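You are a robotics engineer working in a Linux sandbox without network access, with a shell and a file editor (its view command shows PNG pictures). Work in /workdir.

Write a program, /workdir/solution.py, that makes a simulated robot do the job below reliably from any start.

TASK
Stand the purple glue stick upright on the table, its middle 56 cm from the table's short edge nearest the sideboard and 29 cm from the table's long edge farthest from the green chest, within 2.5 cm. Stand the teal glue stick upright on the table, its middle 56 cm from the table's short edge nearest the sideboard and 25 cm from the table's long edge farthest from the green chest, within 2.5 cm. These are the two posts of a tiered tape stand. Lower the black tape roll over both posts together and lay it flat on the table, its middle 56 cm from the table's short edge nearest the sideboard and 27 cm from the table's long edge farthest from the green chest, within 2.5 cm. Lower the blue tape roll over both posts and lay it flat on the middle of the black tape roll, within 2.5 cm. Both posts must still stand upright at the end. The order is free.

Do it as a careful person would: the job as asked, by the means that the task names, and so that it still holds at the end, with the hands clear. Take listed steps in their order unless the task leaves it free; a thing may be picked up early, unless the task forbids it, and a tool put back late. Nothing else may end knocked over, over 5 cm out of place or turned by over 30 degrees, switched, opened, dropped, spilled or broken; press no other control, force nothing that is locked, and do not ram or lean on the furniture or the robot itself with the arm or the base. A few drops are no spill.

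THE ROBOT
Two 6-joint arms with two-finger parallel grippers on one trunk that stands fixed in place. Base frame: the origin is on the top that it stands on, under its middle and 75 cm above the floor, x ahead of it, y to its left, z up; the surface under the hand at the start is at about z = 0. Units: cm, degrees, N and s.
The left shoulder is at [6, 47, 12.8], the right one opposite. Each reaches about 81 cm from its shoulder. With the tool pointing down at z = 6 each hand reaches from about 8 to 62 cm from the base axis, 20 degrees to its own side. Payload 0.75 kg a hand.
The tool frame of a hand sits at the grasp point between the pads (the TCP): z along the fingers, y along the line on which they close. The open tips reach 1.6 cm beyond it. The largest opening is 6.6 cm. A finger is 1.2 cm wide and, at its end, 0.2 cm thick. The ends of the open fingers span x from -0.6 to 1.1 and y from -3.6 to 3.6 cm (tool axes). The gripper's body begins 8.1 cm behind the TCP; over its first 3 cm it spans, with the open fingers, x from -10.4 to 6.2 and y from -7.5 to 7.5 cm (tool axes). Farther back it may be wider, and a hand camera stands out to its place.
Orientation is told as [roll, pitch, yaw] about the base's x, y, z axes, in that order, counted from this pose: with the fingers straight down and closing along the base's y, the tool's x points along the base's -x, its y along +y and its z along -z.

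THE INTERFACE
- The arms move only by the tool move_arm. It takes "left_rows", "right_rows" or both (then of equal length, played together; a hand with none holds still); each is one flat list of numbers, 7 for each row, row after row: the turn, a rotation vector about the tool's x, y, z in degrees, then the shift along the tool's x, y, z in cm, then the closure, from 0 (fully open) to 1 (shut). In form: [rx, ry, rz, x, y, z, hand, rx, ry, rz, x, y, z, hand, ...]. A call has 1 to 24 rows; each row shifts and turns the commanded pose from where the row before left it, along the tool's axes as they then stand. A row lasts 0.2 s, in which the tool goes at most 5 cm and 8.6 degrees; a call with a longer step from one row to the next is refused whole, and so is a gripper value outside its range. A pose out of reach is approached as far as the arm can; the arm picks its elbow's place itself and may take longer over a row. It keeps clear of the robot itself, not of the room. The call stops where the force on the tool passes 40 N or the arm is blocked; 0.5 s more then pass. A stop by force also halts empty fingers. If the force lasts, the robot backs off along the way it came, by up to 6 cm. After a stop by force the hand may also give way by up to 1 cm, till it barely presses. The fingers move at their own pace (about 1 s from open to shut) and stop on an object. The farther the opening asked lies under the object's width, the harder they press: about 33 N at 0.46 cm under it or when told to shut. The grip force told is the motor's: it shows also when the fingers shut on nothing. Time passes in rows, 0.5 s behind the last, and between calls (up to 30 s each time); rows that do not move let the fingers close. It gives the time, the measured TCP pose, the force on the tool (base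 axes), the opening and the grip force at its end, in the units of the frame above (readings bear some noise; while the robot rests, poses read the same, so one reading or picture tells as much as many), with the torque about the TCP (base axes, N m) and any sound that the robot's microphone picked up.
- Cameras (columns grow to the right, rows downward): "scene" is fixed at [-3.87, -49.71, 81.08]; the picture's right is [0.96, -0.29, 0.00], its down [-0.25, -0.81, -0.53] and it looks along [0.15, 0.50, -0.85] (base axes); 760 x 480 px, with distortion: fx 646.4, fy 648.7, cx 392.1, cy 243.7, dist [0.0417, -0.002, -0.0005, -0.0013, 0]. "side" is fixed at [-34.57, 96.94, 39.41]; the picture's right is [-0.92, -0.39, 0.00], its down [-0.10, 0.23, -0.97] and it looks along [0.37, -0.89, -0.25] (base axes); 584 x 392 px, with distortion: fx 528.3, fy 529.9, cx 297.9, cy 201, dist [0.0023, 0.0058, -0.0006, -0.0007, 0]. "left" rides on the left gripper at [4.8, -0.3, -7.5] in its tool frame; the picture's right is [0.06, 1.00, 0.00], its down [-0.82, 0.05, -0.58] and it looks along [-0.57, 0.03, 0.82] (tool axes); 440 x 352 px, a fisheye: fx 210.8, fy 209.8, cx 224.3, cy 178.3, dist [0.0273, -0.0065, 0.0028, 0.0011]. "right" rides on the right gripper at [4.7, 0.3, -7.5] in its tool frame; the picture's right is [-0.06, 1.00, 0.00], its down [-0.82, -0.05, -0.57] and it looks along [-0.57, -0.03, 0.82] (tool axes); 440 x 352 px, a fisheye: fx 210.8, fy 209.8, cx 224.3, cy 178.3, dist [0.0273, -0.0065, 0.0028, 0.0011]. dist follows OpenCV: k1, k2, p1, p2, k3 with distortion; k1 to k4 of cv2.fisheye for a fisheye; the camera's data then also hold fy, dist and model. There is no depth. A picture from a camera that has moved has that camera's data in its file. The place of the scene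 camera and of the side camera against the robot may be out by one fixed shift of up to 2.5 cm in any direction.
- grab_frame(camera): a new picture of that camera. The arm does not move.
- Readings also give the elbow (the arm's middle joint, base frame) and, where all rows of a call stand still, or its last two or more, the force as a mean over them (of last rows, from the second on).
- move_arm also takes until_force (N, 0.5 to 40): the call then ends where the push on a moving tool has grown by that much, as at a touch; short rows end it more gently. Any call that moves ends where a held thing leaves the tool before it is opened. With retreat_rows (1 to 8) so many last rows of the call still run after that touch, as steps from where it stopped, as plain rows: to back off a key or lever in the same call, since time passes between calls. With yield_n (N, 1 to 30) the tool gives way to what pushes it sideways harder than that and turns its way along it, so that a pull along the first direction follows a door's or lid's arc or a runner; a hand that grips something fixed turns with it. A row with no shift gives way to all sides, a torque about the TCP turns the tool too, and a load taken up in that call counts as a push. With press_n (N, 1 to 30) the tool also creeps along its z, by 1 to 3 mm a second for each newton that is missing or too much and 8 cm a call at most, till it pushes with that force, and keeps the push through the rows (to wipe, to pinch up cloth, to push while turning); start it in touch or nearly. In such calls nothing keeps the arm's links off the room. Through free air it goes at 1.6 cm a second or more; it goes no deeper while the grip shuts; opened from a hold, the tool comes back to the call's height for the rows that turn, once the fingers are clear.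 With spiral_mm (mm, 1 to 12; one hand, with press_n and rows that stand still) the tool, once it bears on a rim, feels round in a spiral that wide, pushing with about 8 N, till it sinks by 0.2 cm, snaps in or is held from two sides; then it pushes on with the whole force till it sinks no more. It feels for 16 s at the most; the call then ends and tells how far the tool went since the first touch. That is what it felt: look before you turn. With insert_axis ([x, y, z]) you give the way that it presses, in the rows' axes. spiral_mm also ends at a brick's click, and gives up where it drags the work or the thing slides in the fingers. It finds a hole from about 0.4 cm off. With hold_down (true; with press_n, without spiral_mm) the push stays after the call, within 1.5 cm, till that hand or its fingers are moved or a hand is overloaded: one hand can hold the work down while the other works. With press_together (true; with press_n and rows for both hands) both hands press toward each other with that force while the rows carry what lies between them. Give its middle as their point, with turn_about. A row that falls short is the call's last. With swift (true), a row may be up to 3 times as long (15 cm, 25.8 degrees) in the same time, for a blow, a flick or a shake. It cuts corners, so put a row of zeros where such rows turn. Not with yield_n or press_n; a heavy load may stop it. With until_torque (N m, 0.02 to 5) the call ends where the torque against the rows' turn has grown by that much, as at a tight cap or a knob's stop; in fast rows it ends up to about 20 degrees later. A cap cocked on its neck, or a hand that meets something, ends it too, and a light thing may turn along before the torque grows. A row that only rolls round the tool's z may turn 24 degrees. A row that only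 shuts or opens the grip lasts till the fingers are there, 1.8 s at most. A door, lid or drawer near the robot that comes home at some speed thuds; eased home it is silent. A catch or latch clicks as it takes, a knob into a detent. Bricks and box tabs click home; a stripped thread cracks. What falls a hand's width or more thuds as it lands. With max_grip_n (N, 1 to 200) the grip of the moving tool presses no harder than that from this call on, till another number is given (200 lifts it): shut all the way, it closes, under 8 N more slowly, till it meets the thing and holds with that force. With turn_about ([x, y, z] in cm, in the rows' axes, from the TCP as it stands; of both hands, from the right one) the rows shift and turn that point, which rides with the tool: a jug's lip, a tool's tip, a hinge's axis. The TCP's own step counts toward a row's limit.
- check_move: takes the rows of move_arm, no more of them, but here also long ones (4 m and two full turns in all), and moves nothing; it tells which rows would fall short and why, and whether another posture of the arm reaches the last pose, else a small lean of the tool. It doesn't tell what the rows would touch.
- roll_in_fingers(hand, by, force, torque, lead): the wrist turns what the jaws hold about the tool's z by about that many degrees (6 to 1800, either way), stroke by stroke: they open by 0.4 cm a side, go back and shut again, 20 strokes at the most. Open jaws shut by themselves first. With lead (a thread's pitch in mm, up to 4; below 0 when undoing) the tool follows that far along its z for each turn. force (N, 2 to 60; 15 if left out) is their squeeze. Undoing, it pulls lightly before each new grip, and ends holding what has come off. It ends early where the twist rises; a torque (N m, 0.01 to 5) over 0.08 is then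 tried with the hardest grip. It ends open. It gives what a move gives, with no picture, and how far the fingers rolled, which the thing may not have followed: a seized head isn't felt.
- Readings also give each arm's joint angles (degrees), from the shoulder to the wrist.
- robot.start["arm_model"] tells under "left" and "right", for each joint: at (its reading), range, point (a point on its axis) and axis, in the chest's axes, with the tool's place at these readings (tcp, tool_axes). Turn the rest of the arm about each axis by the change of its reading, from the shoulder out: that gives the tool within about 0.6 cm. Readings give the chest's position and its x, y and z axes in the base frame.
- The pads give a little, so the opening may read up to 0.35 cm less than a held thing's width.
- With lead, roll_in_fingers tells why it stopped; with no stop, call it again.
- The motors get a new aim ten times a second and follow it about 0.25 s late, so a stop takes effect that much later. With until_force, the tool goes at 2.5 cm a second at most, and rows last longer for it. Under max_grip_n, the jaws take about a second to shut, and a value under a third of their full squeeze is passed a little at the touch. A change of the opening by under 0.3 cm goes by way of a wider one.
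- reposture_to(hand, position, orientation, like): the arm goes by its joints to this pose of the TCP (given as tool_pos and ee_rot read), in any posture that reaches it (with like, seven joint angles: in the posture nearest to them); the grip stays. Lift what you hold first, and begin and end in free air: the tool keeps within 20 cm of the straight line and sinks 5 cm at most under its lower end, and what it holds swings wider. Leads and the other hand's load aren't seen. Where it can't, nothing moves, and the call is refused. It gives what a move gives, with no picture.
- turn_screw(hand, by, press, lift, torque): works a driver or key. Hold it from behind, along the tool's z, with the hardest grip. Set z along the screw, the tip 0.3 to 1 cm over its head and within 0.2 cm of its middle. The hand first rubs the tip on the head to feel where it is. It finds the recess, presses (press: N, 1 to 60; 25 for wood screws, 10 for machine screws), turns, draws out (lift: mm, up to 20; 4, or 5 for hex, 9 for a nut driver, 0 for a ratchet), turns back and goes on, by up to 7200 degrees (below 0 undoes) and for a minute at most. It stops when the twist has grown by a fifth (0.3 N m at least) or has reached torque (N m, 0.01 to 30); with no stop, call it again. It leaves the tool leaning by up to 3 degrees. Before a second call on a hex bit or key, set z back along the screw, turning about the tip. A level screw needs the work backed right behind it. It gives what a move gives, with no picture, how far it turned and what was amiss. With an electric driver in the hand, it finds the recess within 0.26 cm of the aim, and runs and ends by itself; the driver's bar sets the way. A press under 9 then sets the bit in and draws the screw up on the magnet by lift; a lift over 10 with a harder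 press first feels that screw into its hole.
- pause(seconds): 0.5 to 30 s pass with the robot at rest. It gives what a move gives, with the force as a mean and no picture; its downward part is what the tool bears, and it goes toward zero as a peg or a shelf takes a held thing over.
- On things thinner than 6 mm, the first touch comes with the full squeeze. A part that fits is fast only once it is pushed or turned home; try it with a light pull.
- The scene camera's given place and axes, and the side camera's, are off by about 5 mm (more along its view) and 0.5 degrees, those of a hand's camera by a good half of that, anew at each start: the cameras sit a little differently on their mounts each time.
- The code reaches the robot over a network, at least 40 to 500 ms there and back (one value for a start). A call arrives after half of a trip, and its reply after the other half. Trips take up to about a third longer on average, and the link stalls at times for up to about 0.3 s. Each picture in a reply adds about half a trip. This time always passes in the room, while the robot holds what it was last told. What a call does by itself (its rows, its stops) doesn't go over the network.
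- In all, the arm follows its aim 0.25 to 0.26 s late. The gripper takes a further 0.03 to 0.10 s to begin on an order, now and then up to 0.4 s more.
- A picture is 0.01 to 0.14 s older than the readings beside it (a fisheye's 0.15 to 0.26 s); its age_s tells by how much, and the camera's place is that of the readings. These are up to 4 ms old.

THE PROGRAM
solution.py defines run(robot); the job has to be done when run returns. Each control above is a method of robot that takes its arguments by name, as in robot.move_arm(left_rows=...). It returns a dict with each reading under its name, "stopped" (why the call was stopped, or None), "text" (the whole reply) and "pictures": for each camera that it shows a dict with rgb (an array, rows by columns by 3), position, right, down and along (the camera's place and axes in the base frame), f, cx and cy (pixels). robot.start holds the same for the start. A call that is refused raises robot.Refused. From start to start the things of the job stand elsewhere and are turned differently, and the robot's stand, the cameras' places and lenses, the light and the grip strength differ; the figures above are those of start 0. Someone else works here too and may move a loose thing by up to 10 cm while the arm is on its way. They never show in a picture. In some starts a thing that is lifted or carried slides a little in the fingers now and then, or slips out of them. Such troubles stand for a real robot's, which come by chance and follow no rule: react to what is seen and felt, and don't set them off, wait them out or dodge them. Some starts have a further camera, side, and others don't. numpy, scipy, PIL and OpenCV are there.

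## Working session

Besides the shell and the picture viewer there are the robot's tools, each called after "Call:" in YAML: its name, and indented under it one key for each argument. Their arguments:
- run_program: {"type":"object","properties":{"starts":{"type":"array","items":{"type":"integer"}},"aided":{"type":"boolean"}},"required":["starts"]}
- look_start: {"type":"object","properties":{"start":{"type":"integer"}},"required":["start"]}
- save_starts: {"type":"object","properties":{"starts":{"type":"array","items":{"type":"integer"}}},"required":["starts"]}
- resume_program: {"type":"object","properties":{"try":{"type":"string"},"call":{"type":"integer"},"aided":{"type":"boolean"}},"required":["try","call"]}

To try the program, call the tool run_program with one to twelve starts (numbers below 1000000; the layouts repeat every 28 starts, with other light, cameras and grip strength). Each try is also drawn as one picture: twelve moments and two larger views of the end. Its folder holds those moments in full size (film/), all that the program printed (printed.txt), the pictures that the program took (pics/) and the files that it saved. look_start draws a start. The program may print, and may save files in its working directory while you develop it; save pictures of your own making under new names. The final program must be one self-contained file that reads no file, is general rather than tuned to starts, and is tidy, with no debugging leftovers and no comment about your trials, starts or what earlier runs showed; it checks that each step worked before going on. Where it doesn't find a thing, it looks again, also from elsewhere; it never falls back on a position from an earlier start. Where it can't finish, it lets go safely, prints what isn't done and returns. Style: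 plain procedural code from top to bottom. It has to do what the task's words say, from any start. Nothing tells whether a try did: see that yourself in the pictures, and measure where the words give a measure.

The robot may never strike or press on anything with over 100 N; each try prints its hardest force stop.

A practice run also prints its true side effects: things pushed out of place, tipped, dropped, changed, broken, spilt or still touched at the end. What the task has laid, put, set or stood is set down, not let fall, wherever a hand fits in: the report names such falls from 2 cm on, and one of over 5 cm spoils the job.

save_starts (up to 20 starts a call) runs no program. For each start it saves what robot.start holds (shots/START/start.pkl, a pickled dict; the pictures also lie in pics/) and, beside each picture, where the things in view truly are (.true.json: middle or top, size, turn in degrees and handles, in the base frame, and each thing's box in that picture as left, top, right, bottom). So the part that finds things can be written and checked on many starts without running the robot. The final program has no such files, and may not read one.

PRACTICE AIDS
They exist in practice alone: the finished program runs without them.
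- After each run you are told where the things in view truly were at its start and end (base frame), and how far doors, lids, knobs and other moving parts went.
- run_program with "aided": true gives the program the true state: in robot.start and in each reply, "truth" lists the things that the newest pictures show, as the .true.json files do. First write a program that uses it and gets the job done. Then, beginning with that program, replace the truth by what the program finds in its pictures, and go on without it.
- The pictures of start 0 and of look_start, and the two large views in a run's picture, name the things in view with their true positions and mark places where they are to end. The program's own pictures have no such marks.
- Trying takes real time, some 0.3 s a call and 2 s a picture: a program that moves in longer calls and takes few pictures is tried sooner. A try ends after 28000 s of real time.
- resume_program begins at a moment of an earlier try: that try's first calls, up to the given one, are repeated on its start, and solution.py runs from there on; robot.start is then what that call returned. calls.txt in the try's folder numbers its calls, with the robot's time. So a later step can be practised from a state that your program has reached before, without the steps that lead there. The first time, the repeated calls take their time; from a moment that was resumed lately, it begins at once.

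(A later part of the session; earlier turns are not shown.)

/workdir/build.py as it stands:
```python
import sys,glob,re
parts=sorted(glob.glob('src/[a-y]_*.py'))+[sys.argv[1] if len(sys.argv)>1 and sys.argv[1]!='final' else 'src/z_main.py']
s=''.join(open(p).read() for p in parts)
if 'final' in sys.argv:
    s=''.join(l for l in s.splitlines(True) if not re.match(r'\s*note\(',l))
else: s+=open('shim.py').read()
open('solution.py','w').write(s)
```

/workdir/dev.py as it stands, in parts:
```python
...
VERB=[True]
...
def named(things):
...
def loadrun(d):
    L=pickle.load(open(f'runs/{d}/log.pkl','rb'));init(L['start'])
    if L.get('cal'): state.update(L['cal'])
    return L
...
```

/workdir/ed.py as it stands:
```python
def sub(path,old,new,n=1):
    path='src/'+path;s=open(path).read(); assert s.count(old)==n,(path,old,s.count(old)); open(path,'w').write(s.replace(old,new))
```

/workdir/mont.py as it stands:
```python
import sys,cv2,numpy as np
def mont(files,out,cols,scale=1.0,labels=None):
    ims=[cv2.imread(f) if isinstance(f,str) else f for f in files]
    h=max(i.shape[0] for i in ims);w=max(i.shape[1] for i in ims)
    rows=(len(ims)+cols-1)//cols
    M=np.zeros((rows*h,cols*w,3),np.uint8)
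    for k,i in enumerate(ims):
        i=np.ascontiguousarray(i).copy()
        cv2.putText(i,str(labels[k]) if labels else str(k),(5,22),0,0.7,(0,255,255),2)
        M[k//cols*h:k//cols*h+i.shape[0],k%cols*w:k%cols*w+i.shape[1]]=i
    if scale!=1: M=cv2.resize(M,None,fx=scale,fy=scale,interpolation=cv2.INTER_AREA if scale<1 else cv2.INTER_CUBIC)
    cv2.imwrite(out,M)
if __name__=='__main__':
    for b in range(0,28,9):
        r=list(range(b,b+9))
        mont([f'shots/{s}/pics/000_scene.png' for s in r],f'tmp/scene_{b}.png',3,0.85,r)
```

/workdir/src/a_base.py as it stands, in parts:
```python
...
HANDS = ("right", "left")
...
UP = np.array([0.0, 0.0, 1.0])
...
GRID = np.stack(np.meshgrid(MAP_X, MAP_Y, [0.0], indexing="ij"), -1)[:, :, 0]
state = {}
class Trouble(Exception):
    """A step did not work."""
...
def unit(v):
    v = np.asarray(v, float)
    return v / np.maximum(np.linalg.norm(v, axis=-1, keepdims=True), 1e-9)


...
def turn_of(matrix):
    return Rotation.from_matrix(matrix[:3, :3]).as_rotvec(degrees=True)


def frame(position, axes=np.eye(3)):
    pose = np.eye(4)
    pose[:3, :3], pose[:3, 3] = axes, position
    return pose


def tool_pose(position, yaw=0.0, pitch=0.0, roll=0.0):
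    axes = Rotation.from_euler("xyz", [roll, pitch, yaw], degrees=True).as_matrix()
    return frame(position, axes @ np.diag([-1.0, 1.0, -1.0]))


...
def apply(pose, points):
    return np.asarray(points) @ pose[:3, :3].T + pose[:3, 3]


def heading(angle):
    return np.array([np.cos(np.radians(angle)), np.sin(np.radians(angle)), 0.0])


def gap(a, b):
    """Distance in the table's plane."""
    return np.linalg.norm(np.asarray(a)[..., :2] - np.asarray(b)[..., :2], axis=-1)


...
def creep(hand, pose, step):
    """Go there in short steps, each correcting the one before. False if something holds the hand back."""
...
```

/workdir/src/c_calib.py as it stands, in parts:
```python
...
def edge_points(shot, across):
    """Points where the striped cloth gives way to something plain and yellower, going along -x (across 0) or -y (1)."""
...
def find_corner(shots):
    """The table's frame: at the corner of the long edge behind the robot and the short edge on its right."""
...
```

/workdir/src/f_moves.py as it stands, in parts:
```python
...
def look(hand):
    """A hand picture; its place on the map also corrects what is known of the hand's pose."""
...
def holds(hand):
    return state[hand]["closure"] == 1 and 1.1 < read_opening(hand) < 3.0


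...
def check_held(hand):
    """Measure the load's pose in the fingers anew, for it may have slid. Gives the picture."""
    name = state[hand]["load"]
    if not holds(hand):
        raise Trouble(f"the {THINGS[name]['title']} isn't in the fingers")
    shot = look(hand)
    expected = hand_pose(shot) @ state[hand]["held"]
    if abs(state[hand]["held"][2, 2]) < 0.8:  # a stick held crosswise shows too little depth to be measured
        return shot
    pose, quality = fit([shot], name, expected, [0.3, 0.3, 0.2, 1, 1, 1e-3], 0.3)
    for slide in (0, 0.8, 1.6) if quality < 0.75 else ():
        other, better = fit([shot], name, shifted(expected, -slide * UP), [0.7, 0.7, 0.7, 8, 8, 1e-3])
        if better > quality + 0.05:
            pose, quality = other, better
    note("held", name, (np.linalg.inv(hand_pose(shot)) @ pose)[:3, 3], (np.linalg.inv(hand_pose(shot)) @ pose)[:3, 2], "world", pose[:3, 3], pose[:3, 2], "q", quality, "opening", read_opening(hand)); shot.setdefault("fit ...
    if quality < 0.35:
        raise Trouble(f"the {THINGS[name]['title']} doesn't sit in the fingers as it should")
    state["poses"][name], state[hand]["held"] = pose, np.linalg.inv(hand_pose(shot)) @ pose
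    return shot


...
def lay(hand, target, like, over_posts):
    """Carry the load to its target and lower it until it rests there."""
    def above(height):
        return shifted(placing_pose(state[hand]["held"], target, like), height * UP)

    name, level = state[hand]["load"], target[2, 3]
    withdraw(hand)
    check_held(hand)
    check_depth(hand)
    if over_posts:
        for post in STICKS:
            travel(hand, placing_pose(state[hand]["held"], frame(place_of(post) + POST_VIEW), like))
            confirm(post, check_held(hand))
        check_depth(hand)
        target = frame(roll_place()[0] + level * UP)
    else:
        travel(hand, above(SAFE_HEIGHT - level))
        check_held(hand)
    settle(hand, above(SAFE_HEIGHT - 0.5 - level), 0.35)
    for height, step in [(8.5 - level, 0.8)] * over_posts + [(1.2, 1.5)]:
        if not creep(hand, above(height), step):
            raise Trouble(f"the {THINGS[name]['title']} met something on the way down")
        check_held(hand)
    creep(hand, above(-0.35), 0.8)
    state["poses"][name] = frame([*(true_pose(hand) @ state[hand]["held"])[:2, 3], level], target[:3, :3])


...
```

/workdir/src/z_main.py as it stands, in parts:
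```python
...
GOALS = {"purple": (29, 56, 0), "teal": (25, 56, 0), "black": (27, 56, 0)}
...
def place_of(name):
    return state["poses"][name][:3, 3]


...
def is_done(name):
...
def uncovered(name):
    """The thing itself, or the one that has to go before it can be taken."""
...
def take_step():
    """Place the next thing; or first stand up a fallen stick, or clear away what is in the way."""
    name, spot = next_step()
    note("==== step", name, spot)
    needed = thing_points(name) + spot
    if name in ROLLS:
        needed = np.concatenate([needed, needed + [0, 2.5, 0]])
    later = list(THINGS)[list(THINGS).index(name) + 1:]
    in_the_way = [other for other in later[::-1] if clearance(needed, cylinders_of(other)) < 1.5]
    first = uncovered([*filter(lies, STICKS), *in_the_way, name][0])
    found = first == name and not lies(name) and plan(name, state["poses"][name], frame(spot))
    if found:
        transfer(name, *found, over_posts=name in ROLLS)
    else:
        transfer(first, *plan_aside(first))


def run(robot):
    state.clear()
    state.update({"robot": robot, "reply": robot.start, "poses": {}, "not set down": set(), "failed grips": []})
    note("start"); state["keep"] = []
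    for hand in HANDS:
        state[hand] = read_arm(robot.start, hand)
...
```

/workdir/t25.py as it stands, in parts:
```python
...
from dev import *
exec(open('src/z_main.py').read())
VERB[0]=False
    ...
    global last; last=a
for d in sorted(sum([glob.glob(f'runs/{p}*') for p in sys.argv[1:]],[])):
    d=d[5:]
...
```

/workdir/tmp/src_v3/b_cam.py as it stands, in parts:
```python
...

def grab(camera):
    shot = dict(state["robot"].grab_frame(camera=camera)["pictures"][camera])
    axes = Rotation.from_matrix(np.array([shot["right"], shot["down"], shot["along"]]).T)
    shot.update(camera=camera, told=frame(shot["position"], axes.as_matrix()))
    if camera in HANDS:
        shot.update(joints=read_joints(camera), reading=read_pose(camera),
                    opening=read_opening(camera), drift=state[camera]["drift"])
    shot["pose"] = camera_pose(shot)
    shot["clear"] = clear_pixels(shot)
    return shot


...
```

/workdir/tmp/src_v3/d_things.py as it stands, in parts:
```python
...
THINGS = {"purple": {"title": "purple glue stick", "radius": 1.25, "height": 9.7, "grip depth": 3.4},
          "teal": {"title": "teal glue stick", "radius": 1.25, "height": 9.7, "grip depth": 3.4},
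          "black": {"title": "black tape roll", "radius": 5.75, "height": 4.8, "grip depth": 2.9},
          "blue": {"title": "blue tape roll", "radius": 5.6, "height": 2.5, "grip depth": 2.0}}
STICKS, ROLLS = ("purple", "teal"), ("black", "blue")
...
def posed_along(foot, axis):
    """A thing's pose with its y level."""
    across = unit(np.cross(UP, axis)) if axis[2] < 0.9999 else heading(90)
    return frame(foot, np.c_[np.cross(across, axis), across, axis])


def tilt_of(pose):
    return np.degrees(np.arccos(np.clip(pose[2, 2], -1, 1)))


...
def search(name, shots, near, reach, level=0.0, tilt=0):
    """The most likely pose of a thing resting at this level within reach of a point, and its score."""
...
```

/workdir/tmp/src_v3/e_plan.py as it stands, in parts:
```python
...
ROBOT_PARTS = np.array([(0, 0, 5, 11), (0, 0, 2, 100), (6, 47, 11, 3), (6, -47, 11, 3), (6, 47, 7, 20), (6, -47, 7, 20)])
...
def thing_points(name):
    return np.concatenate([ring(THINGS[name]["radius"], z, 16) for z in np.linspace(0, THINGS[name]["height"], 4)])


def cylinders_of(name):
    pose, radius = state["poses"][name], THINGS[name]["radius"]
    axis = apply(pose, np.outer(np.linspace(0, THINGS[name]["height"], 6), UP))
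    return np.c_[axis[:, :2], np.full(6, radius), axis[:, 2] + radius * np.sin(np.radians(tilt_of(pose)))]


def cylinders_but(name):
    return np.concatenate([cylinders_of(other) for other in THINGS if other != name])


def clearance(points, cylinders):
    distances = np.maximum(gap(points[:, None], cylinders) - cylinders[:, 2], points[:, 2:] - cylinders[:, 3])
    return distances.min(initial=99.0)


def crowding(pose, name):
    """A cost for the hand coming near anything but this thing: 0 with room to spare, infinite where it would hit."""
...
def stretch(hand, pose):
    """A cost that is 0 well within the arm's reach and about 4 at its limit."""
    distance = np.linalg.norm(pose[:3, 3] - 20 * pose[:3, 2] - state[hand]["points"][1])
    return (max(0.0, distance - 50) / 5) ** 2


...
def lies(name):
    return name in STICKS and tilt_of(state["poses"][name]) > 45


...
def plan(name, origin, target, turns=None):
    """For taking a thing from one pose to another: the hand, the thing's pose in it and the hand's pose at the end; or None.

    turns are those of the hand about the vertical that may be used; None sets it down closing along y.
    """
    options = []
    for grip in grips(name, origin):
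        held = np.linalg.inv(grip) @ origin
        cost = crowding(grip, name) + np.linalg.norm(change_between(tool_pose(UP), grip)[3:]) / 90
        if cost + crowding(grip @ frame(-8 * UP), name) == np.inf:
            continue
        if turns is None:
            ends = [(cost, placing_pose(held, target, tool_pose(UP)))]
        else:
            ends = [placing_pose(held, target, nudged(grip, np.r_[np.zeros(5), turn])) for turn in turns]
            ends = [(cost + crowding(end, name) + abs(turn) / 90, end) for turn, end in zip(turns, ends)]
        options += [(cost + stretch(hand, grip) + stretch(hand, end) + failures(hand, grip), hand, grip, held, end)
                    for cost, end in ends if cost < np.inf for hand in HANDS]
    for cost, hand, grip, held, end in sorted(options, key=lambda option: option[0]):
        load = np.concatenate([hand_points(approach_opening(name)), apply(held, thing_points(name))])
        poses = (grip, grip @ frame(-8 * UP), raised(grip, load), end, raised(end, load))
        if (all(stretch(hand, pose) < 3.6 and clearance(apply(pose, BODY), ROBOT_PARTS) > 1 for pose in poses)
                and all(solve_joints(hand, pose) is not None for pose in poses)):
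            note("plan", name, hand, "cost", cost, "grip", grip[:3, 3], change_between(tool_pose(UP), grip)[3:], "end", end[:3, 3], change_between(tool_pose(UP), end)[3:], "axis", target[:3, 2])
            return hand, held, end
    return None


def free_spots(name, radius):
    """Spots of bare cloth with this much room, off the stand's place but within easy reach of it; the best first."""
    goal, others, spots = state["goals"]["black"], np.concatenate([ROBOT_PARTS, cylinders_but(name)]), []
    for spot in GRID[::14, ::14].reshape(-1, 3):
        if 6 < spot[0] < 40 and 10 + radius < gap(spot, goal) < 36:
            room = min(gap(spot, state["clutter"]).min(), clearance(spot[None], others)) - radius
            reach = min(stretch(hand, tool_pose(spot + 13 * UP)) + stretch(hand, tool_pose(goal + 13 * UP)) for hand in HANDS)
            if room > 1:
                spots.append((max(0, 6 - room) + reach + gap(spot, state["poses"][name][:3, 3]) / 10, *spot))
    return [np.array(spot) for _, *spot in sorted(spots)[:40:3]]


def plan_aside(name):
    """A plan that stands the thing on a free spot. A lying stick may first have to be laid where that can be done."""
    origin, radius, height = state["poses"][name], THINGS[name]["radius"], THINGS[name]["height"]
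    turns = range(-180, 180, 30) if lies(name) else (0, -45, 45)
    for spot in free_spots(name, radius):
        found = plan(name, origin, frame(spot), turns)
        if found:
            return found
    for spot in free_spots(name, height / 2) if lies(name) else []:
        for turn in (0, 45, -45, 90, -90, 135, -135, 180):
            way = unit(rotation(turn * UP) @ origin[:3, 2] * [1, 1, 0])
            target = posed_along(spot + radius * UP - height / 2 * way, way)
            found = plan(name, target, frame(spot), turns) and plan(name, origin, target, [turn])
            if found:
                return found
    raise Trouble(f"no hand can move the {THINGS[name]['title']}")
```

```bash
cd /workdir && cat > t26.py <<'EOF'
# per-view short-edge distance; estimate of frame offset from first found things
import sys
from dev import *
exec(open('src/z_main.py').read())
VERB[0]=False
for d in sorted(sum([glob.glob(f'runs/{p}*') for p in sys.argv[1:]],[])):
    d=d[5:]
    try: L=loadrun(d)
    except Exception as e: continue
    K=L['keep'][:11]
    if ('gains','right') not in state or not K or 'truth' not in K[0] or not K[0]['truth']: continue
    T=[named(s['truth']) for s in K if s.get('truth')]; TT=[t['table'] for t in T if 'table' in t]
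    yT=[v for k,v in TT[0].items() if k in('centre','top')][0][1]
    # frame offset from confirm fits
    P=[];Q=[]
    for s in L['keep']:
        for n,p in s.get('fits',[]):
            if s.get('truth') and abs(p[2,3])<0.01 and s['opening']>3:
                t=named(s['truth']); c=t['sticks'] if n in STICKS else [t[n]] if n in t else []
                c=[x['centre'][:2] for x in c if gap(x['centre'],p[:3,3])<2]
                if len(c)==1: P.append(p[:2,3]);Q.append(c[0])
    M=cv2.estimateAffinePartial2D(np.array(P),np.array(Q),method=cv2.LMEDS)[0]
    tr=lambda p:np.asarray(p)[...,:2]@M[:,:2].T+M[:,2]
    tb=find_corner(K[1:]); g=tr(apply(tb,GOALS['black']))
    out=[]
    for k,s in enumerate(K[1:]):
        p=np.reshape(edge_points(s,1),(-1,2)); p=p[np.abs(p[:,1]-(yT-76.2))<3]
        if len(p): out.append(f"v{k+1}:{len(p)} {np.median(p[:,1])-(yT-76.2):.2f}{'' if np.any(s['drift']) else '*'}")
    print(d,'goal err',g-[17,yT-20.2],'frame',tr([17,-6])-[17,-6],'rot',round(np.degrees(np.arctan2(M[1,0],M[0,0])),1),'scale',round(np.hypot(*M[:,0]),3),'ang',round(turn_of(tb)[2],1),*out)
EOF
python3 t26.py 010 011 012_start13 013 014 015
```

```text
010_start22 goal err [ 0.13 -0.45] frame [0.08 0.02] rot 0.0 scale 1.003 ang 0.3 v1:4 0.18 v6:8 0.03*
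010_start27 goal err [-0.13 -0.34] frame [0.24 0.2 ] rot 0.3 scale 0.996 ang -0.1 v1:4 -0.42 v6:7 -0.12
010_start5 goal err [-0.08 -0.43] frame [0.54 0.19] rot 0.6 scale 0.995 ang -0.3 v1:3 -0.32 v6:14 -0.32
010_start8 goal err [-0.01 -0.37] frame [-0.38  0.22] rot 0.2 scale 0.999 ang 0.1 v1:3 -0.17 v6:13 -0.17
011_start10 goal err [-0.03 -0.14] frame [0.15 0.16] rot 0.1 scale 1.001 ang 0.3 v1:3 0.03 v6:8 0.33
011_start11 goal err [-0.   -0.13] frame [-0.03  0.08] rot 0.0 scale 1.001 ang 0.3 v1:4 0.18 v6:8 0.33
011_start12 goal err [ 0.04 -0.09] frame [-0.04 -0.01] rot -0.1 scale 1.004 ang 0.5 v1:3 0.18 v6:7 0.63
012_start13 goal err [-0.04 -0.08] frame [-0.38 -0.16] rot 0.0 scale 1.0 ang 0.1 v1:3 0.33 v6:8 0.63
013_start15 goal err [-0.04 -0.38] frame [0.22 0.08] rot -0.6 scale 0.999 ang 0.9 v1:1 0.03 v6:8 0.33
014_start17 goal err [ 0.16 -0.39] frame [ 0.01 -0.02] rot 0.6 scale 1.008 ang -0.3 v1:4 0.63 v6:8 -0.05*
014_start18 goal err [-0.03 -0.39] frame [-0.63 -0.11] rot -0.9 scale 0.998 ang 1.4 v1:3 0.13 v6:12 0.88
015_start113 goal err [ 0.23 -0.  ] frame [0.15 0.09] rot 0.2 scale 1.003 ang -0.1 v1:3 0.18 v6:8 0.33*
015_start128 goal err [ 0.09 -0.04] frame [ 0.32 -0.08] rot -0.5 scale 1.003 ang 0.9 v1:3 0.43 v6:9 0.73
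015_start131 goal err [0.12 0.25] frame [0.03 0.26] rot -0.4 scale 1.006 ang 0.5 v1:4 0.33 v6:7 0.63
015_start133 goal err [ 0.31 -1.2 ] frame [ 0.99 -0.32] rot -0.3 scale 1.007 ang 0.5 v1:2 1.08 v6:8 -0.35*
015_start135 goal err [ 0.07 -0.09] frame [-0.21 -0.03] rot -0.5 scale 1.004 ang 0.8 v1:3 0.28 v6:8 0.73
015_start136 goal err [ 0.04 -0.09] frame [0.09 0.07] rot -0.3 scale 1.004 ang 0.6 v1:2 0.18 v6:7 0.48
015_start137 goal err [ 0.05 -0.3 ] frame [ 0.4  -0.27] rot -0.4 scale 1.0 ang 0.8 v1:3 0.43 v6:11 0.58
015_start138 goal err [-0.15 -0.28] frame [0.23 0.  ] rot -0.5 scale 0.996 ang 0.5 v6:7 0.38
```

```bash
cd /workdir && cat > t27.py <<'EOF'
# lag check: drift along the preceding motion, per run
import sys
from dev import *
for d in sorted(sum([glob.glob(f'runs/{p}*') for p in sys.argv[1:]],[])):
    try: L=loadrun(d[5:])
    except Exception: continue
    C=L['calls']; K=[s for s in L['keep'] if s['camera']!='scene']
    G=[i for i,c in enumerate(C) if c[0]=='grab_frame' and c[1]['camera']!='scene']
    rows=[]
    for i,s in list(zip(G,K))[10:]:
        h=s['camera']; j=i-1
        while C[j][0]!='move_arm': j-=1
        r=C[j][1].get(h+'_rows')
        if r is None: continue
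        last=s['reading'][:3,:3]@np.array(r[-4:-1])
        if np.linalg.norm(last)>1.8 and s['matched']: rows.append((s['drift'][:3]@unit(last),np.linalg.norm(last),s.get('age_s',np.nan)))
    one=[b[2]['time_s']-a[2]['time_s']-0.7 for a,b in zip(C,C[1:]) if a[0]==b[0]=='move_arm' and len(list(b[1].values())[0])==7]
    R=np.array(rows); print(d[5:],'trip %.2f'%np.percentile(one,10),'n',len(R),'drift along motion %.2f (min %.2f)'%(R[:,0].mean(),R[:,0].min()),'age',np.nanmin(R[:,2]),np.nanmax(R[:,2]))
EOF
python3 t27.py 010 011 014 015
```

```text
010_start22 trip 0.10 n 20 drift along motion -0.07 (min -0.20) age 0.168 0.199
010_start27 trip -0.00 n 26 drift along motion -0.33 (min -0.69) age 0.186 0.225
010_start5 trip 0.10 n 16 drift along motion -0.16 (min -0.42) age 0.17 0.202
010_start8 trip 0.10 n 28 drift along motion -0.14 (min -0.38) age 0.18 0.224
011_start10 trip 0.30 n 25 drift along motion -0.04 (min -0.20) age 0.215 0.243
011_start11 trip 0.10 n 59 drift along motion -0.10 (min -0.23) age 0.154 0.194
011_start12 trip 0.10 n 68 drift along motion -0.17 (min -0.38) age 0.157 0.205
014_start17 trip -0.00 n 62 drift along motion -0.72 (min -2.47) age 0.21 0.245
014_start18 trip 0.30 n 47 drift along motion -0.02 (min -0.31) age 0.174 0.211
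015_start113 trip 0.20 n 9 drift along motion -0.01 (min -0.13) age 0.172 0.221
015_start128 trip 0.30 n 11 drift along motion -0.06 (min -0.11) age 0.175 0.246
015_start131 trip 0.40 n 10 drift along motion -0.06 (min -0.20) age 0.166 0.199
015_start133 trip -0.00 n 22 drift along motion -0.41 (min -2.70) age 0.223 0.26
015_start135 trip 0.40 n 10 drift along motion -0.02 (min -0.11) age 0.176 0.219
015_start136 trip 0.40 n 20 drift along motion 0.00 (min -0.11) age 0.197 0.251
015_start137 trip 0.20 n 17 drift along motion -0.02 (min -0.13) age 0.157 0.194
015_start138 trip 0.08 n 12 drift along motion -0.23 (min -0.50) age 0.179 0.218
```

```bash
cd /workdir && python3 - <<'EOF'
from dev import *
for d in ('015_start133','015_start136','014_start17'):
    L=loadrun(d)
    for h in HANDS:
        O=np.array([(np.linalg.inv(s['reading'])@s['told'])[:3,3] for s in L['keep'] if s['camera']==h])
        e=np.linalg.norm(O-np.median(O,0),axis=1); print(d,h,len(e),np.percentile(e,[50,75,90,100]))
EOF
```

```text
015_start133 right 60 [0.05 0.07 0.1  0.13]
015_start133 left 26 [0.07 0.09 0.13 0.15]
015_start136 right 44 [0.07 0.1  0.13 0.17]
015_start136 left 50 [0.07 0.11 0.14 0.21]
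014_start17 right 105 [0.05 0.07 0.08 0.14]
014_start17 left 48 [0.06 0.1  0.12 0.14]
```

```bash
cd /workdir && python3 - <<'EOF'
from ed import sub
sub('b_cam.py','''def grab(camera):
    shot =''','''def grab(camera):
    """A picture with the camera's pose. Pictures come late, so the arm must have been at rest for a while."""
    state["reply"] = state["robot"].pause(seconds=0.5)
    shot =''')
sub('f_moves.py','''    name = state[hand]["load"]
    if not holds(hand):
        raise Trouble(f"the {THINGS[name]['title']} isn't in the fingers")
    shot = look(hand)
''','''    name, shot = state[hand]["load"], look(hand)
    if not holds(hand):
        raise Trouble(f"the {THINGS[name]['title']} isn't in the fingers")
''')
sub('f_moves.py','''        if not creep(hand, above(height), step):
            raise Trouble(f"the {THINGS[name]['title']} met something on the way down")
        check_held(hand)
''','''        arrived = creep(hand, above(height), step)
        check_held(hand)
        if not arrived or (over_posts and tilt_of(state["poses"][name]) > 7):
            raise Trouble(f"the {THINGS[name]['title']} met something on the way down")
''')
sub('e_plan.py','''def free_spots(name, radius):
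    """Spots of bare cloth with this much room, off the stand's place but within easy reach of it; the best first."""
    goal, others, spots = state["goals"]["black"], np.concatenate([ROBOT_PARTS, cylinders_but(name)]), []
    for spot in GRID[::14, ::14].reshape(-1, 3):
        if 6 < spot[0] < 40 and 10 + radius < gap(spot, goal) < 36:
            room = min(gap(spot, state["clutter"]).min(), clearance(spot[None], others)) - radius
            reach = min(stretch(hand, tool_pose(spot + 13 * UP)) + stretch(hand, tool_pose(goal + 13 * UP)) for hand in HANDS)
            if room > 1:
                spots.append((max(0, 6 - room) + reach + gap(spot, state["poses"][name][:3, 3]) / 10, *spot))
    return [np.array(spot) for _, *spot in sorted(spots)[:40:3]]


def plan_aside(name):
    """A plan that stands the thing on a free spot. A lying stick may first have to be laid where that can be done."""
    origin, radius, height = state["poses"][name], THINGS[name]["radius"], THINGS[name]["height"]
    turns = range(-180, 180, 30) if lies(name) else (0, -45, 45)
    for spot in free_spots(name, radius):
''','''def carrying_cost(start, end):
    """The stretch of the better hand for taking a thing from one spot to another; high if neither can."""
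    stretches = [[stretch(hand, tool_pose([*spot[:2], 20])) for spot in (start, end)] for hand in HANDS]
    return min(sum(pair) + 20 * (max(pair) > 3.2) for pair in stretches) + gap(start, end) / 20


def free_spots(name, radius, keep_off):
    """Spots of bare cloth with this much room, this far off the stand's place but in reach of it; the best first."""
    goal, others, spots = state["goals"]["black"], np.concatenate([ROBOT_PARTS, cylinders_but(name)]), []
    for spot in GRID[::14, ::14].reshape(-1, 3):
        if 6 < spot[0] < 40 and keep_off + radius < gap(spot, goal) < 36:
            room = min(gap(spot, state["clutter"]).min(), clearance(spot[None], others)) - radius
            if room > 1:
                carrying = carrying_cost(state["poses"][name][:3, 3], spot) + carrying_cost(spot, goal)
                spots.append((max(0, 6 - room) + carrying / 2, *spot))
    return [np.array(spot) for _, *spot in sorted(spots)[:60:4]]


def plan_aside(name, keep_off):
    """A plan that stands the thing on a free spot. A lying stick may first have to be laid where that can be done."""
    origin, radius, height = state["poses"][name], THINGS[name]["radius"], THINGS[name]["height"]
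    turns = range(-180, 180, 30) if lies(name) else (0, -45, 45)
    for spot in free_spots(name, radius, keep_off):
''')
sub('e_plan.py','free_spots(name, height / 2) if','free_spots(name, height / 2, keep_off) if')
sub('z_main.py','plan_aside(first))','plan_aside(first, keep_off=0 if first == name else 10))')
EOF
cat t19.py; sed -n 358,387p runs/015_start136/notes.txt | cut -c1-180
```

```text
# plans for random lying sticks
import sys,re
from dev import *
exec(open('src/z_main.py').read())
VERB[0]=False
L=loadrun(sys.argv[1]); state["failed grips"]=[]; state["not set down"]=set()
N=open(f'runs/{sys.argv[1]}/notes.txt').read()
for n in ROLLS:
    state['poses'][n]=frame([float(x) for x in re.search(rf'refined {n} \[([^\]]*)\]',N).group(1).split()])
state['poses']['purple']=frame(state['goals']['black']+[1.5,-.5,0])
rng=np.random.default_rng(1); res=[]
while len(res)<25:
    way=heading(rng.uniform(0,360)); mid=np.r_[rng.uniform(8,34),rng.uniform(-25,15),1.25]
    state['poses']['teal']=posed_along(mid-4.85*way,way); P=apply(state['poses']['teal'],thing_points('teal'))
    if clearance(P*[1,1,0],np.r_[cylinders_but('teal'),ROBOT_PARTS])<0.2 or gap(P[:,None],state['clutter']).min()<1: continue
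    t0=time.time(); steps=[]
    if uncovered('teal')!='teal': print('first',uncovered('teal')); continue
    for k in range(3):
        try: hand,held,end=plan_aside('teal')
        except Trouble: steps.append('NONE'); break
        grip=state['poses']['teal']@np.linalg.inv(held)
        steps.append(f"{hand[0]} lean{np.degrees(np.arccos(-grip[2,2])):.0f}/{np.degrees(np.arccos(-end[2,2])):.0f} c{crowding(grip,'teal'):.1f}/{crowding(end,'teal'):.1f} ->{(end@held)[:2,3].round(0)}")
        T=end@held; state['poses']['teal']=posed_along(T[:3,3],T[:3,2])
        if not lies('teal'): break
    res.append(steps); print(mid[:2].round(0),round(np.degrees(np.arctan2(way[1],way[0]))),' | '.join(steps),f'{time.time()-t0:.0f}s',flush=True)
[276 t=444.4] plan blue left cost 0.51 grip [ 7.38 27.42  2.1 ] [  0.   0. -15.] end [17.16 -0.54  6.9 ] [0. 0. 0.] axis [0. 0. 1.]
[277 t=450.8]   travel [ 0.1  -0.08  0.3   0.96  0.03 -0.14] length 53.75 stretch 0.
[278 t=452.4] detour [24.71 21.85 18.89 15.98 13.13 10.36  7.66  5.07  4.4   3.72  3.05  2.39  4.08]
[283 t=462.8]   travel [-0.02 -0.19 -0.   -0.01 -0.43 -0.36] length 41.66 stretch 0.
[285 t=464.2] look 61 left 46 drift [-0.03 -0.14  0.09 -0.23  0.26 -0.25] at [ 7.44 27.28 10.43]
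[285 t=464.2] confirm blue [ 5.99 22.97  0.  ] moved 0.05 q 1.
[286 t=466.7]   creep 9.22 [ 0.    0.07 -0.15 -0.07  0.33  0.02] [-0.7, 0.2, 7.1]
[287 t=468.3]   creep 8.01 [ 0.04  0.02 -0.    0.19  0.02  0.7 ] [1.7, 0.1, 7.1]
[288 t=469.9]   creep 6.81 [ 0.01 -0.07 -0.04  0.06 -0.02 -0.72] [-0.7, 0.4, 7.7]
[289 t=471.4]   creep 5.6 [ 0.04 -0.02  0.06 -0.01 -0.03  0.16] [0.7, 0.0, 7.8]
[290 t=471.4] look 62 left 20 drift [-0.09 -0.16  0.06 -0.37  0.43 -0.4 ] at [ 7.39 27.42  5.63]
[290 t=471.4] confirm blue [ 6.01 22.99  0.  ] moved 0.03 q 0.98
[291 t=473.8]   creep 4.45 [-0.04  0.01  0.02 -0.14  0.08  0.19] [1.2, -0.3, 7.6]
[292 t=475.4]   creep 3.28 [-0.04  0.05 -0.01  0.02 -0.23  0.38] [0.7, -1.2, 6.9]
[293 t=476.9]   creep 2.1 [ 0.05 -0.04 -0.    0.   -0.31 -0.04] [-1.1, -1.1, 8.2]
[294 t=476.9] look 63 left 0 drift [-0.09 -0.16  0.06 -0.37  0.43 -0.4 ] at [ 7.47 27.44  2.1 ]
[294 t=476.9] confirm blue [ 6.11 23.    0.  ] moved 0.1 q 0.98
[296 t=479.5]     truth ('m', 6.0, 23.4, 1.3, 0)
[296 t=479.5] look 64 left 0 drift [-0.09 -0.16  0.06 -0.37  0.43 -0.4 ] at [ 7.47 27.47  2.02]
[296 t=479.5] held blue [ 0.41 -4.55  1.97] [-0.01  0.01 -1.  ] world [ 5.91 23.18  0.04] [0.01 0.01 1.  ] q 0.94 opening 1.63
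[297 t=482.2]   creep 4.42 [-0.08  0.1  -0.1  -0.05  0.36 -0.06] [0.1, -1.3, -11.5]
[298 t=482.2] STOPPED stopped in row 1 (left hand): the held thing left the tool; the commanded pose is now the measured one | time_s: 484.0; left_tool_pos: [7.78, 27.65, 4.34]; le
[299 t=485.7]   creep 6.75 [-0.02 -0.22 -0.31  0.52  0.14 -0.24] [-1.0, -1.7, -10.5]
[300 t=487.4]   creep 9.03 [-0.04  0.07 -0.05  0.24 -0.07  0.19] [2.0, -2.0, -9.6]
[301 t=489.1]   creep 11.32 [ 0.04 -0.01  0.1   0.19 -0.09  0.03] [-0.7, -3.0, -9.3]
[302 t=490.8]   creep 13.6 [ 0.05  0.05  0.06 -0.57 -0.14 -0.13] [-1.3, -2.5, -8.3]
[302 t=490.8] TROUBLE stopped in row 1 (left hand): the held thing left the tool
[303 t=490.8]     truth ('m', 5.9, 23.6, 1.3, 0)
[304 t=493.6] detour [ 3.96  2.45  3.15  3.84  4.53  5.23  7.49 10.16 12.94 15.8  18.71 21.69 24.6 ]
[309 t=503.2]   travel [ 0.11  0.14 -0.01  0.11  0.28  0.26] length 41.42 stretch 0.
```

```bash
cd /workdir && sed -i "s/plan_aside('teal')/plan_aside('teal',0)/" t19.py && cat > t28.py <<'EOF'
# dry-run of take_step for random displaced things
import sys,re
from dev import *
exec(open('src/z_main.py').read())
VERB[0]=False
L=loadrun(sys.argv[1]); state["failed grips"]=[]; state["not set down"]=set()
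N=open(f'runs/{sys.argv[1]}/notes.txt').read()
P0={n:np.array([float(x) for x in re.search(rf'refined {n} \[([^\]]*)\]',N).group(1).split()]) for n in THINGS}
rng=np.random.default_rng(int(sys.argv[2])); steps=[]
def transfer(name,hand,held,end,over_posts=False):
    T=end@held; g=state['poses'][name]@np.linalg.inv(held)
    steps.append(f"{name[:3]}/{hand[0]}"+(f"(c{crowding(g,name):.0f})" if crowding(g,name)>1.5 else '')); state['poses'][name]=posed_along(T[:3,3].round(3),T[:3,2])
n=0
while n<int(sys.argv[3]):
    state['poses']={k:frame(p) for k,p in P0.items()}
    for k in THINGS:
        state['poses'][k]=frame(P0[k]+heading(rng.uniform(0,360))*rng.uniform(0,12))
    ok=True
    for k in THINGS:
        P=apply(state['poses'][k],thing_points(k))*[1,1,0]
        if clearance(P,np.r_[cylinders_but(k),ROBOT_PARTS])<0.5 or gap(P[:,None],state['clutter']).min()<1 or P[:,0].min()<-9: ok=False
    if not ok: continue
    n+=1; steps.clear(); t0=time.time(); start={k:place_of(k)[:2].round(0) for k in THINGS}
    try:
        for _ in range(14):
            if not is_done('blue'): take_step()
    except Trouble as e: steps.append(str(e))
    print('OK ' if is_done('blue') else 'BAD',len(steps),*steps,f'{time.time()-t0:.0f}s',start if len(steps)>6 or not is_done('blue') else '',flush=True)
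EOF
nproc; (python3 t28.py 015_start136 1 14 > tmp/o1.txt & python3 t28.py 015_start138 2 14 > tmp/o2.txt & python3 t28.py 015_start137 3 14 > tmp/o3.txt & python3 t19.py 015_start136 > tmp/o4.txt; wait); cat tmp/o[1-4].txt
```

```text
2
OK  5 pur/r tea/l tea/r bla/r blu/l 3s 
OK  5 pur/r tea/l tea/r bla/r blu/l 3s 
OK  5 pur/r tea/l tea/r bla/r blu/l 3s 
OK  6 pur/r bla/r tea/l tea/r bla/r blu/l 4s 
OK  5 pur/r tea/l tea/r bla/r blu/l 3s 
OK  5 pur/r tea/l tea/r bla/r blu/l 2s 
OK  5 pur/r tea/l tea/r bla/r blu/l 2s 
OK  6 bla/r pur/r tea/l tea/r bla/r blu/l 2s 
OK  6 bla/r pur/r tea/l tea/r bla/r blu/l 2s 
OK  4 pur/r tea/r bla/r blu/l 1s 
OK  4 pur/r tea/r bla/r blu/l 1s 
OK  4 pur/r tea/r bla/r blu/l 1s 
OK  5 pur/r tea/l tea/r bla/r blu/l 1s 
OK  5 pur/r tea/l tea/r bla/r blu/l 1s 
OK  4 pur/r tea/r bla/r blu/l 2s 
OK  4 pur/r tea/r bla/r blu/l 1s 
OK  4 pur/r tea/r bla/r blu/l 2s 
OK  4 pur/r tea/r bla/r blu/l 1s 
OK  4 pur/r(c6) tea/r bla/r blu/l 1s 
OK  4 pur/r tea/r bla/r blu/l 1s 
OK  5 tea/r pur/r tea/r bla/r blu/l 2s 
OK  4 pur/r(c3) tea/r bla/r blu/l 1s 
OK  4 pur/r tea/r bla/r blu/l 1s 
OK  4 pur/r tea/r bla/r blu/l 1s 
OK  5 pur/r tea/l tea/r bla/r blu/l 3s 
OK  4 pur/r tea/r bla/r blu/l 1s 
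OK  5 pur/r tea/l tea/r bla/r blu/l 2s 
OK  4 pur/r tea/r bla/r blu/l 1s 
OK  4 pur/r tea/r bla/r blu/l 1s 
OK  4 pur/r tea/l bla/r blu/l 1s 
OK  4 pur/r tea/l bla/r blu/l 1s 
OK  4 pur/r tea/l bla/r blu/l 1s 
OK  4 pur/r tea/r bla/r blu/l 1s 
OK  4 pur/r tea/r bla/r blu/l 1s 
OK  4 pur/r tea/l bla/r blu/l 1s 
OK  4 pur/r tea/l bla/r blu/l 1s 
OK  4 pur/r tea/l bla/r blu/l 1s 
OK  4 pur/r tea/r bla/r blu/l 1s 
OK  4 pur/r tea/l bla/r blu/l 1s 
OK  4 pur/r tea/l bla/r blu/l 2s 
OK  5 tea/r pur/r tea/r bla/r blu/l 2s 
OK  4 pur/r tea/l bla/r blu/l 1s 
first purple
[28. -3.] 10 r lean0/0 c0.0/3.6 ->[ 24. -15.] | l lean45/45 c0.0/0.0 ->[ 26. -13.] 16s
[ 28. -13.] 119 r lean0/0 c0.1/3.6 ->[ 23. -17.] | r lean35/55 c4.3/0.0 ->[ 26. -13.] 13s
first purple
[15.  5.] 73 r lean0/0 c4.8/0.0 ->[ 26. -38.] | r lean45/45 c3.1/1.5 ->[ 22. -27.] 9s
[21. 14.] 101 l lean0/0 c0.9/0.2 ->[20.  5.] | r lean25/65 c0.0/0.0 ->[16.  2.] 5s
[27. -3.] -14 r lean0/0 c0.0/3.6 ->[ 25. -15.] | l lean45/45 c0.0/0.0 ->[ 26. -13.] 7s
[24. 12.] -80 r lean35/55 c2.2/2.3 ->[16.  2.] 0s
first purple
[15.  9.] -147 l lean0/0 c1.5/2.8 ->[22.  6.] | r lean45/45 c0.6/4.7 ->[16.  2.] 3s
[21.  5.] -177 l lean0/0 c0.0/0.4 ->[21.  5.] | r lean35/55 c0.3/0.0 ->[16.  2.] 4s
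[29.  2.] 53 r lean20/20 c0.0/0.0 ->[34. -7.] | l lean35/55 c5.5/0.0 ->[ 26. -11.] 4s
[31. -6.] -50 r lean0/0 c0.0/0.5 ->[ 28. -15.] | l lean45/45 c0.0/0.0 ->[ 26. -13.] 6s
first purple
[31.  1.] -62 r lean0/0 c0.0/3.6 ->[22.  6.] | r lean45/45 c3.0/0.0 ->[16.  2.] 3s
[ 28. -17.] 88 r lean35/55 c1.7/0.0 ->[ 26. -13.] 0s
[ 24. -10.] 38 r lean25/65 c0.1/3.9 ->[ 26. -11.] 0s
[25. -8.] -99 r lean20/20 c5.6/0.1 ->[ 33. -10.] | l lean35/55 c1.5/0.0 ->[ 26. -11.] 5s
[24.  7.] -48 r lean15/75 c0.5/1.2 ->[16.  2.] 0s
[ 22. -17.] 123 r lean0/0 c4.0/0.0 ->[ 29. -15.] | l lean45/45 c0.0/0.0 ->[ 26. -13.] 5s
[15.  6.] 26 r lean0/0 c0.2/0.0 ->[ 29. -15.] | l lean45/45 c0.0/0.0 ->[ 26. -13.] 5s
first purple
[28.  7.] -10 l lean20/20 c1.4/0.4 ->[21.  6.] | r lean45/45 c0.2/4.2 ->[16.  2.] 4s
[24. 12.] -87 r lean35/55 c1.2/5.5 ->[16.  2.] 0s
[ 21. -22.] -112 NONE 21s
[ 28. -13.] -178 r lean0/0 c0.7/1.0 ->[32. -5.] | l lean45/45 c0.5/0.0 ->[ 26. -11.] 7s
[ 22. -19.] -83 NONE 22s
[18. 14.] -57 l lean15/75 c1.7/7.1 ->[ 9. -4.] 2s
first purple
[18. 13.] 111 l lean0/0 c0.6/8.0 ->[13.  4.] | r lean45/45 c3.0/3.7 ->[16.  2.] 7s
first purple
[ 33. -14.] 178 r lean0/0 c1.4/0.0 ->[ 34. -10.] | l lean15/75 c5.6/2.9 ->[28. -6.] 5s
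```

```bash
cd /workdir && python3 - <<'EOF'
from ed import sub
sub('e_plan.py','''    for spot in GRID[::14, ::14].reshape(-1, 3):
        if 6 < spot[0] < 40 and keep_off + radius < gap(spot, goal) < 36:
''','''    fallen = np.reshape([cylinders_of(other) for other in STICKS if other != name and lies(other)], (-1, 4))
    for spot in GRID[::14, ::14].reshape(-1, 3):
        if 6 < spot[0] < 40 and keep_off + radius < gap(spot, goal) < 36 and clearance(spot[None], fallen) > 9 + radius:
''')
sub('e_plan.py','''    raise Trouble(f"no hand can move the {THINGS[name]['title']}")
''','''    return None
''')
sub('e_plan.py','''A plan that stands the thing on a free spot. A lying''','''A plan that stands the thing on a free spot, or None. A lying''')
sub('z_main.py','''    if found:
        transfer(name, *found, over_posts=name in ROLLS)
    else:
        transfer(first, *plan_aside(first, keep_off=0 if first == name else 10))
''','''    if found:
        transfer(name, *found, over_posts=name in ROLLS)
        return
    neighbour = min((other for other in THINGS if other != first), key=lambda other: gap(place_of(other), place_of(first)))
    for mover in (first, uncovered(neighbour)):
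        found = plan_aside(mover, keep_off=0 if mover == name else 10)
        if found:
            transfer(mover, *found)
            return
    raise Trouble(f"no hand can move the {THINGS[first]['title']}")
''')
EOF
cat > t29.py <<'EOF'
# dry-run of take_step with a lying stick
import sys,re
from dev import *
exec(open('src/z_main.py').read())
VERB[0]=False
L=loadrun(sys.argv[1]); state["failed grips"]=[]; state["not set down"]=set()
N=open(f'runs/{sys.argv[1]}/notes.txt').read()
P0={n:np.array([float(x) for x in re.search(rf'refined {n} \[([^\]]*)\]',N).group(1).split()]) for n in THINGS}
rng=np.random.default_rng(int(sys.argv[2])); steps=[]
def transfer(name,hand,held,end,over_posts=False):
    T=end@held; g=state['poses'][name]@np.linalg.inv(held)
    steps.append(f"{name[:3]}/{hand[0]}"+(f"(c{crowding(g,name):.0f})" if crowding(g,name)>1.5 else '')); state['poses'][name]=posed_along(T[:3,3].round(3),T[:3,2])
n=0
while n<int(sys.argv[3]):
    state['poses']={k:frame(p) for k,p in P0.items()}
    k=rng.choice(STICKS)
    if k=='teal': state['poses']['purple']=frame(state['goals']['black']+[1.5,-.5,0])
    way=heading(rng.uniform(0,360)); mid=np.r_[rng.uniform(8,32),rng.uniform(-25,15),1.25]
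    state['poses'][k]=posed_along(mid-4.85*way,way); P=apply(state['poses'][k],thing_points(k))*[1,1,0]
    if clearance(P,np.r_[cylinders_but(k),ROBOT_PARTS])<0.2 or gap(P[:,None],state['clutter']).min()<1: continue
    n+=1; steps.clear(); t0=time.time()
    try:
        for _ in range(14):
            if not is_done('blue'): take_step()
    except Trouble as e: steps.append(str(e))
    print('OK ' if is_done('blue') else 'BAD',k,mid[:2].round(0),round(np.degrees(np.arctan2(way[1],way[0]))),len(steps),*steps,f'{time.time()-t0:.0f}s',flush=True)
EOF
(timeout 550 python3 t29.py 015_start136 1 20 > tmp/o1.txt & timeout 550 python3 t29.py 015_start138 2 20 > tmp/o2.txt ; wait); cat tmp/o[12].txt
```

```text
OK  teal [18.  8.] 112 5 tea/r tea/r(c6) tea/r bla/r blu/l 6s
OK  purple [16.  7.] -166 8 tea/l pur/l pur/r(c2) pur/r tea/l tea/r bla/r blu/l 5s
OK  purple [11. -9.] 163 8 bla/r pur/r pur/r pur/r tea/l tea/r bla/r blu/l 5s
OK  purple [14.  5.] 73 7 pur/r(c12) pur/r pur/r tea/l tea/r bla/r blu/l 7s
OK  purple [ 21. -14.] -99 7 bla/r pur/r pur/r tea/l tea/r bla/r blu/l 2s
OK  purple [27. -0.] -136 6 pur/r pur/r tea/l tea/r bla/r blu/l 2s
OK  purple [28. -5.] 94 7 pur/r pur/r(c2) pur/r tea/l tea/r bla/r blu/l 5s
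OK  teal [ 27. -17.] -114 4 tea/r(c2) tea/r bla/r blu/l 2s
OK  purple [29. -6.] -50 7 pur/r pur/l pur/r tea/l tea/r bla/r blu/l 5s
OK  teal [29. -8.] 174 5 tea/r tea/l(c3) tea/r bla/r blu/l 5s
OK  purple [29.  1.] -62 7 tea/l pur/r pur/r pur/r tea/r bla/r blu/l 5s
OK  teal [ 26. -17.] 88 5 tea/r(c2) tea/l tea/r bla/r blu/l 6s
OK  teal [16.  3.] 135 5 tea/r(c7) tea/l(c3) tea/r bla/r blu/l 8s
OK  teal [24. -8.] -99 7 pur/r tea/r tea/r pur/r tea/r bla/r blu/l 27s
OK  teal [ 25. -20.] -85 4 tea/r(c3) tea/r bla/r blu/l 2s
OK  purple [18.  2.] 135 7 pur/r(c4) pur/l(c5) pur/r tea/l tea/r bla/r blu/l 8s
OK  teal [28.  4.] -149 5 tea/r tea/r(c2) tea/r bla/r blu/l 5s
OK  purple [ 19. -10.] 131 7 pur/r(c5) pur/r(c5) pur/r tea/l tea/r bla/r blu/l 4s
OK  purple [22. 14.] 113 7 tea/l pur/l(c3) pur/r pur/r tea/r bla/r blu/l 8s
OK  teal [26. -1.] -75 4 tea/r tea/r bla/r blu/l 1s
OK  purple [ 25. -17.] -144 6 pur/r pur/r pur/r tea/r bla/r blu/l 7s
OK  teal [24. -3.] 99 5 tea/r tea/l tea/r bla/r blu/l 3s
OK  purple [ 12. -11.] 141 6 pur/r(c2) pur/r pur/r tea/r bla/r blu/l 4s
OK  teal [ 27. -12.] -39 5 tea/r tea/r tea/r bla/r blu/l 6s
OK  teal [19.  3.] -27 4 tea/l tea/r bla/r blu/l 1s
OK  teal [13. 10.] 38 5 tea/l tea/l tea/r bla/r blu/l 6s
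OK  purple [28.  1.] -115 6 pur/r(c5) pur/r pur/r tea/r bla/r blu/l 6s
OK  purple [29. -0.] 158 6 pur/r pur/r(c4) pur/r tea/r bla/r blu/l 5s
OK  purple [ 25. -11.] 179 6 pur/r pur/r(c3) pur/r tea/r bla/r blu/l 5s
OK  teal [19. 11.] -107 5 tea/l tea/r tea/r bla/r blu/l 4s
OK  purple [17. 14.] -59 6 pur/l pur/r pur/r tea/r bla/r blu/l 5s
OK  teal [12. -1.] 62 4 tea/l(c4) tea/r bla/r blu/l 1s
OK  purple [ 28. -21.] 7 6 pur/r pur/l pur/r tea/r bla/r blu/l 4s
OK  teal [26. -2.] -23 5 tea/r tea/r tea/r bla/r blu/l 7s
OK  teal [20. 14.] -138 5 tea/l tea/r(c4) tea/r bla/r blu/l 5s
OK  purple [8. 8.] 107 5 pur/l(c3) pur/r tea/r bla/r blu/l 1s
OK  purple [ 9. 14.] 40 6 blu/l pur/l pur/r tea/r bla/r blu/r 1s
OK  purple [ 9. -9.] 115 6 pur/r(c3) pur/l pur/r tea/r bla/r blu/l 4s
OK  purple [15. 11.] -139 6 pur/l pur/r pur/r tea/r bla/r blu/l 4s
OK  purple [ 9. 14.] -74 7 blu/l pur/l pur/l pur/r tea/r bla/r blu/r 5s
```

```bash
cd /workdir && ls -la runs/015_start129 runs/015_start132 | head -20; python3 build.py && python3 -m py_compile solution.py
```

```text
runs/015_start129:
total 96
drwxr-xr-x  4 agent agent  4096 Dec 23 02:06 .
drwxr-xr-x 48 agent agent  4096 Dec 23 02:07 ..
drwxr-xr-x  2 agent agent 16384 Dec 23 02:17 .link
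drwxr-xr-x  2 agent agent  4096 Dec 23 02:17 pics
-rw-r--r--  1 agent agent     0 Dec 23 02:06 printed.txt
-rw-r--r--  1 agent agent 66582 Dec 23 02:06 solution.py

runs/015_start132:
total 108
drwxr-xr-x  4 agent agent  4096 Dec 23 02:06 .
drwxr-xr-x 48 agent agent  4096 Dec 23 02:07 ..
drwxr-xr-x  2 agent agent 20480 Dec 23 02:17 .link
drwxr-xr-x  2 agent agent  4096 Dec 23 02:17 pics
-rw-r--r--  1 agent agent    53 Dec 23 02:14 printed.txt
-rw-r--r--  1 agent agent 66582 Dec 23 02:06 solution.py
```

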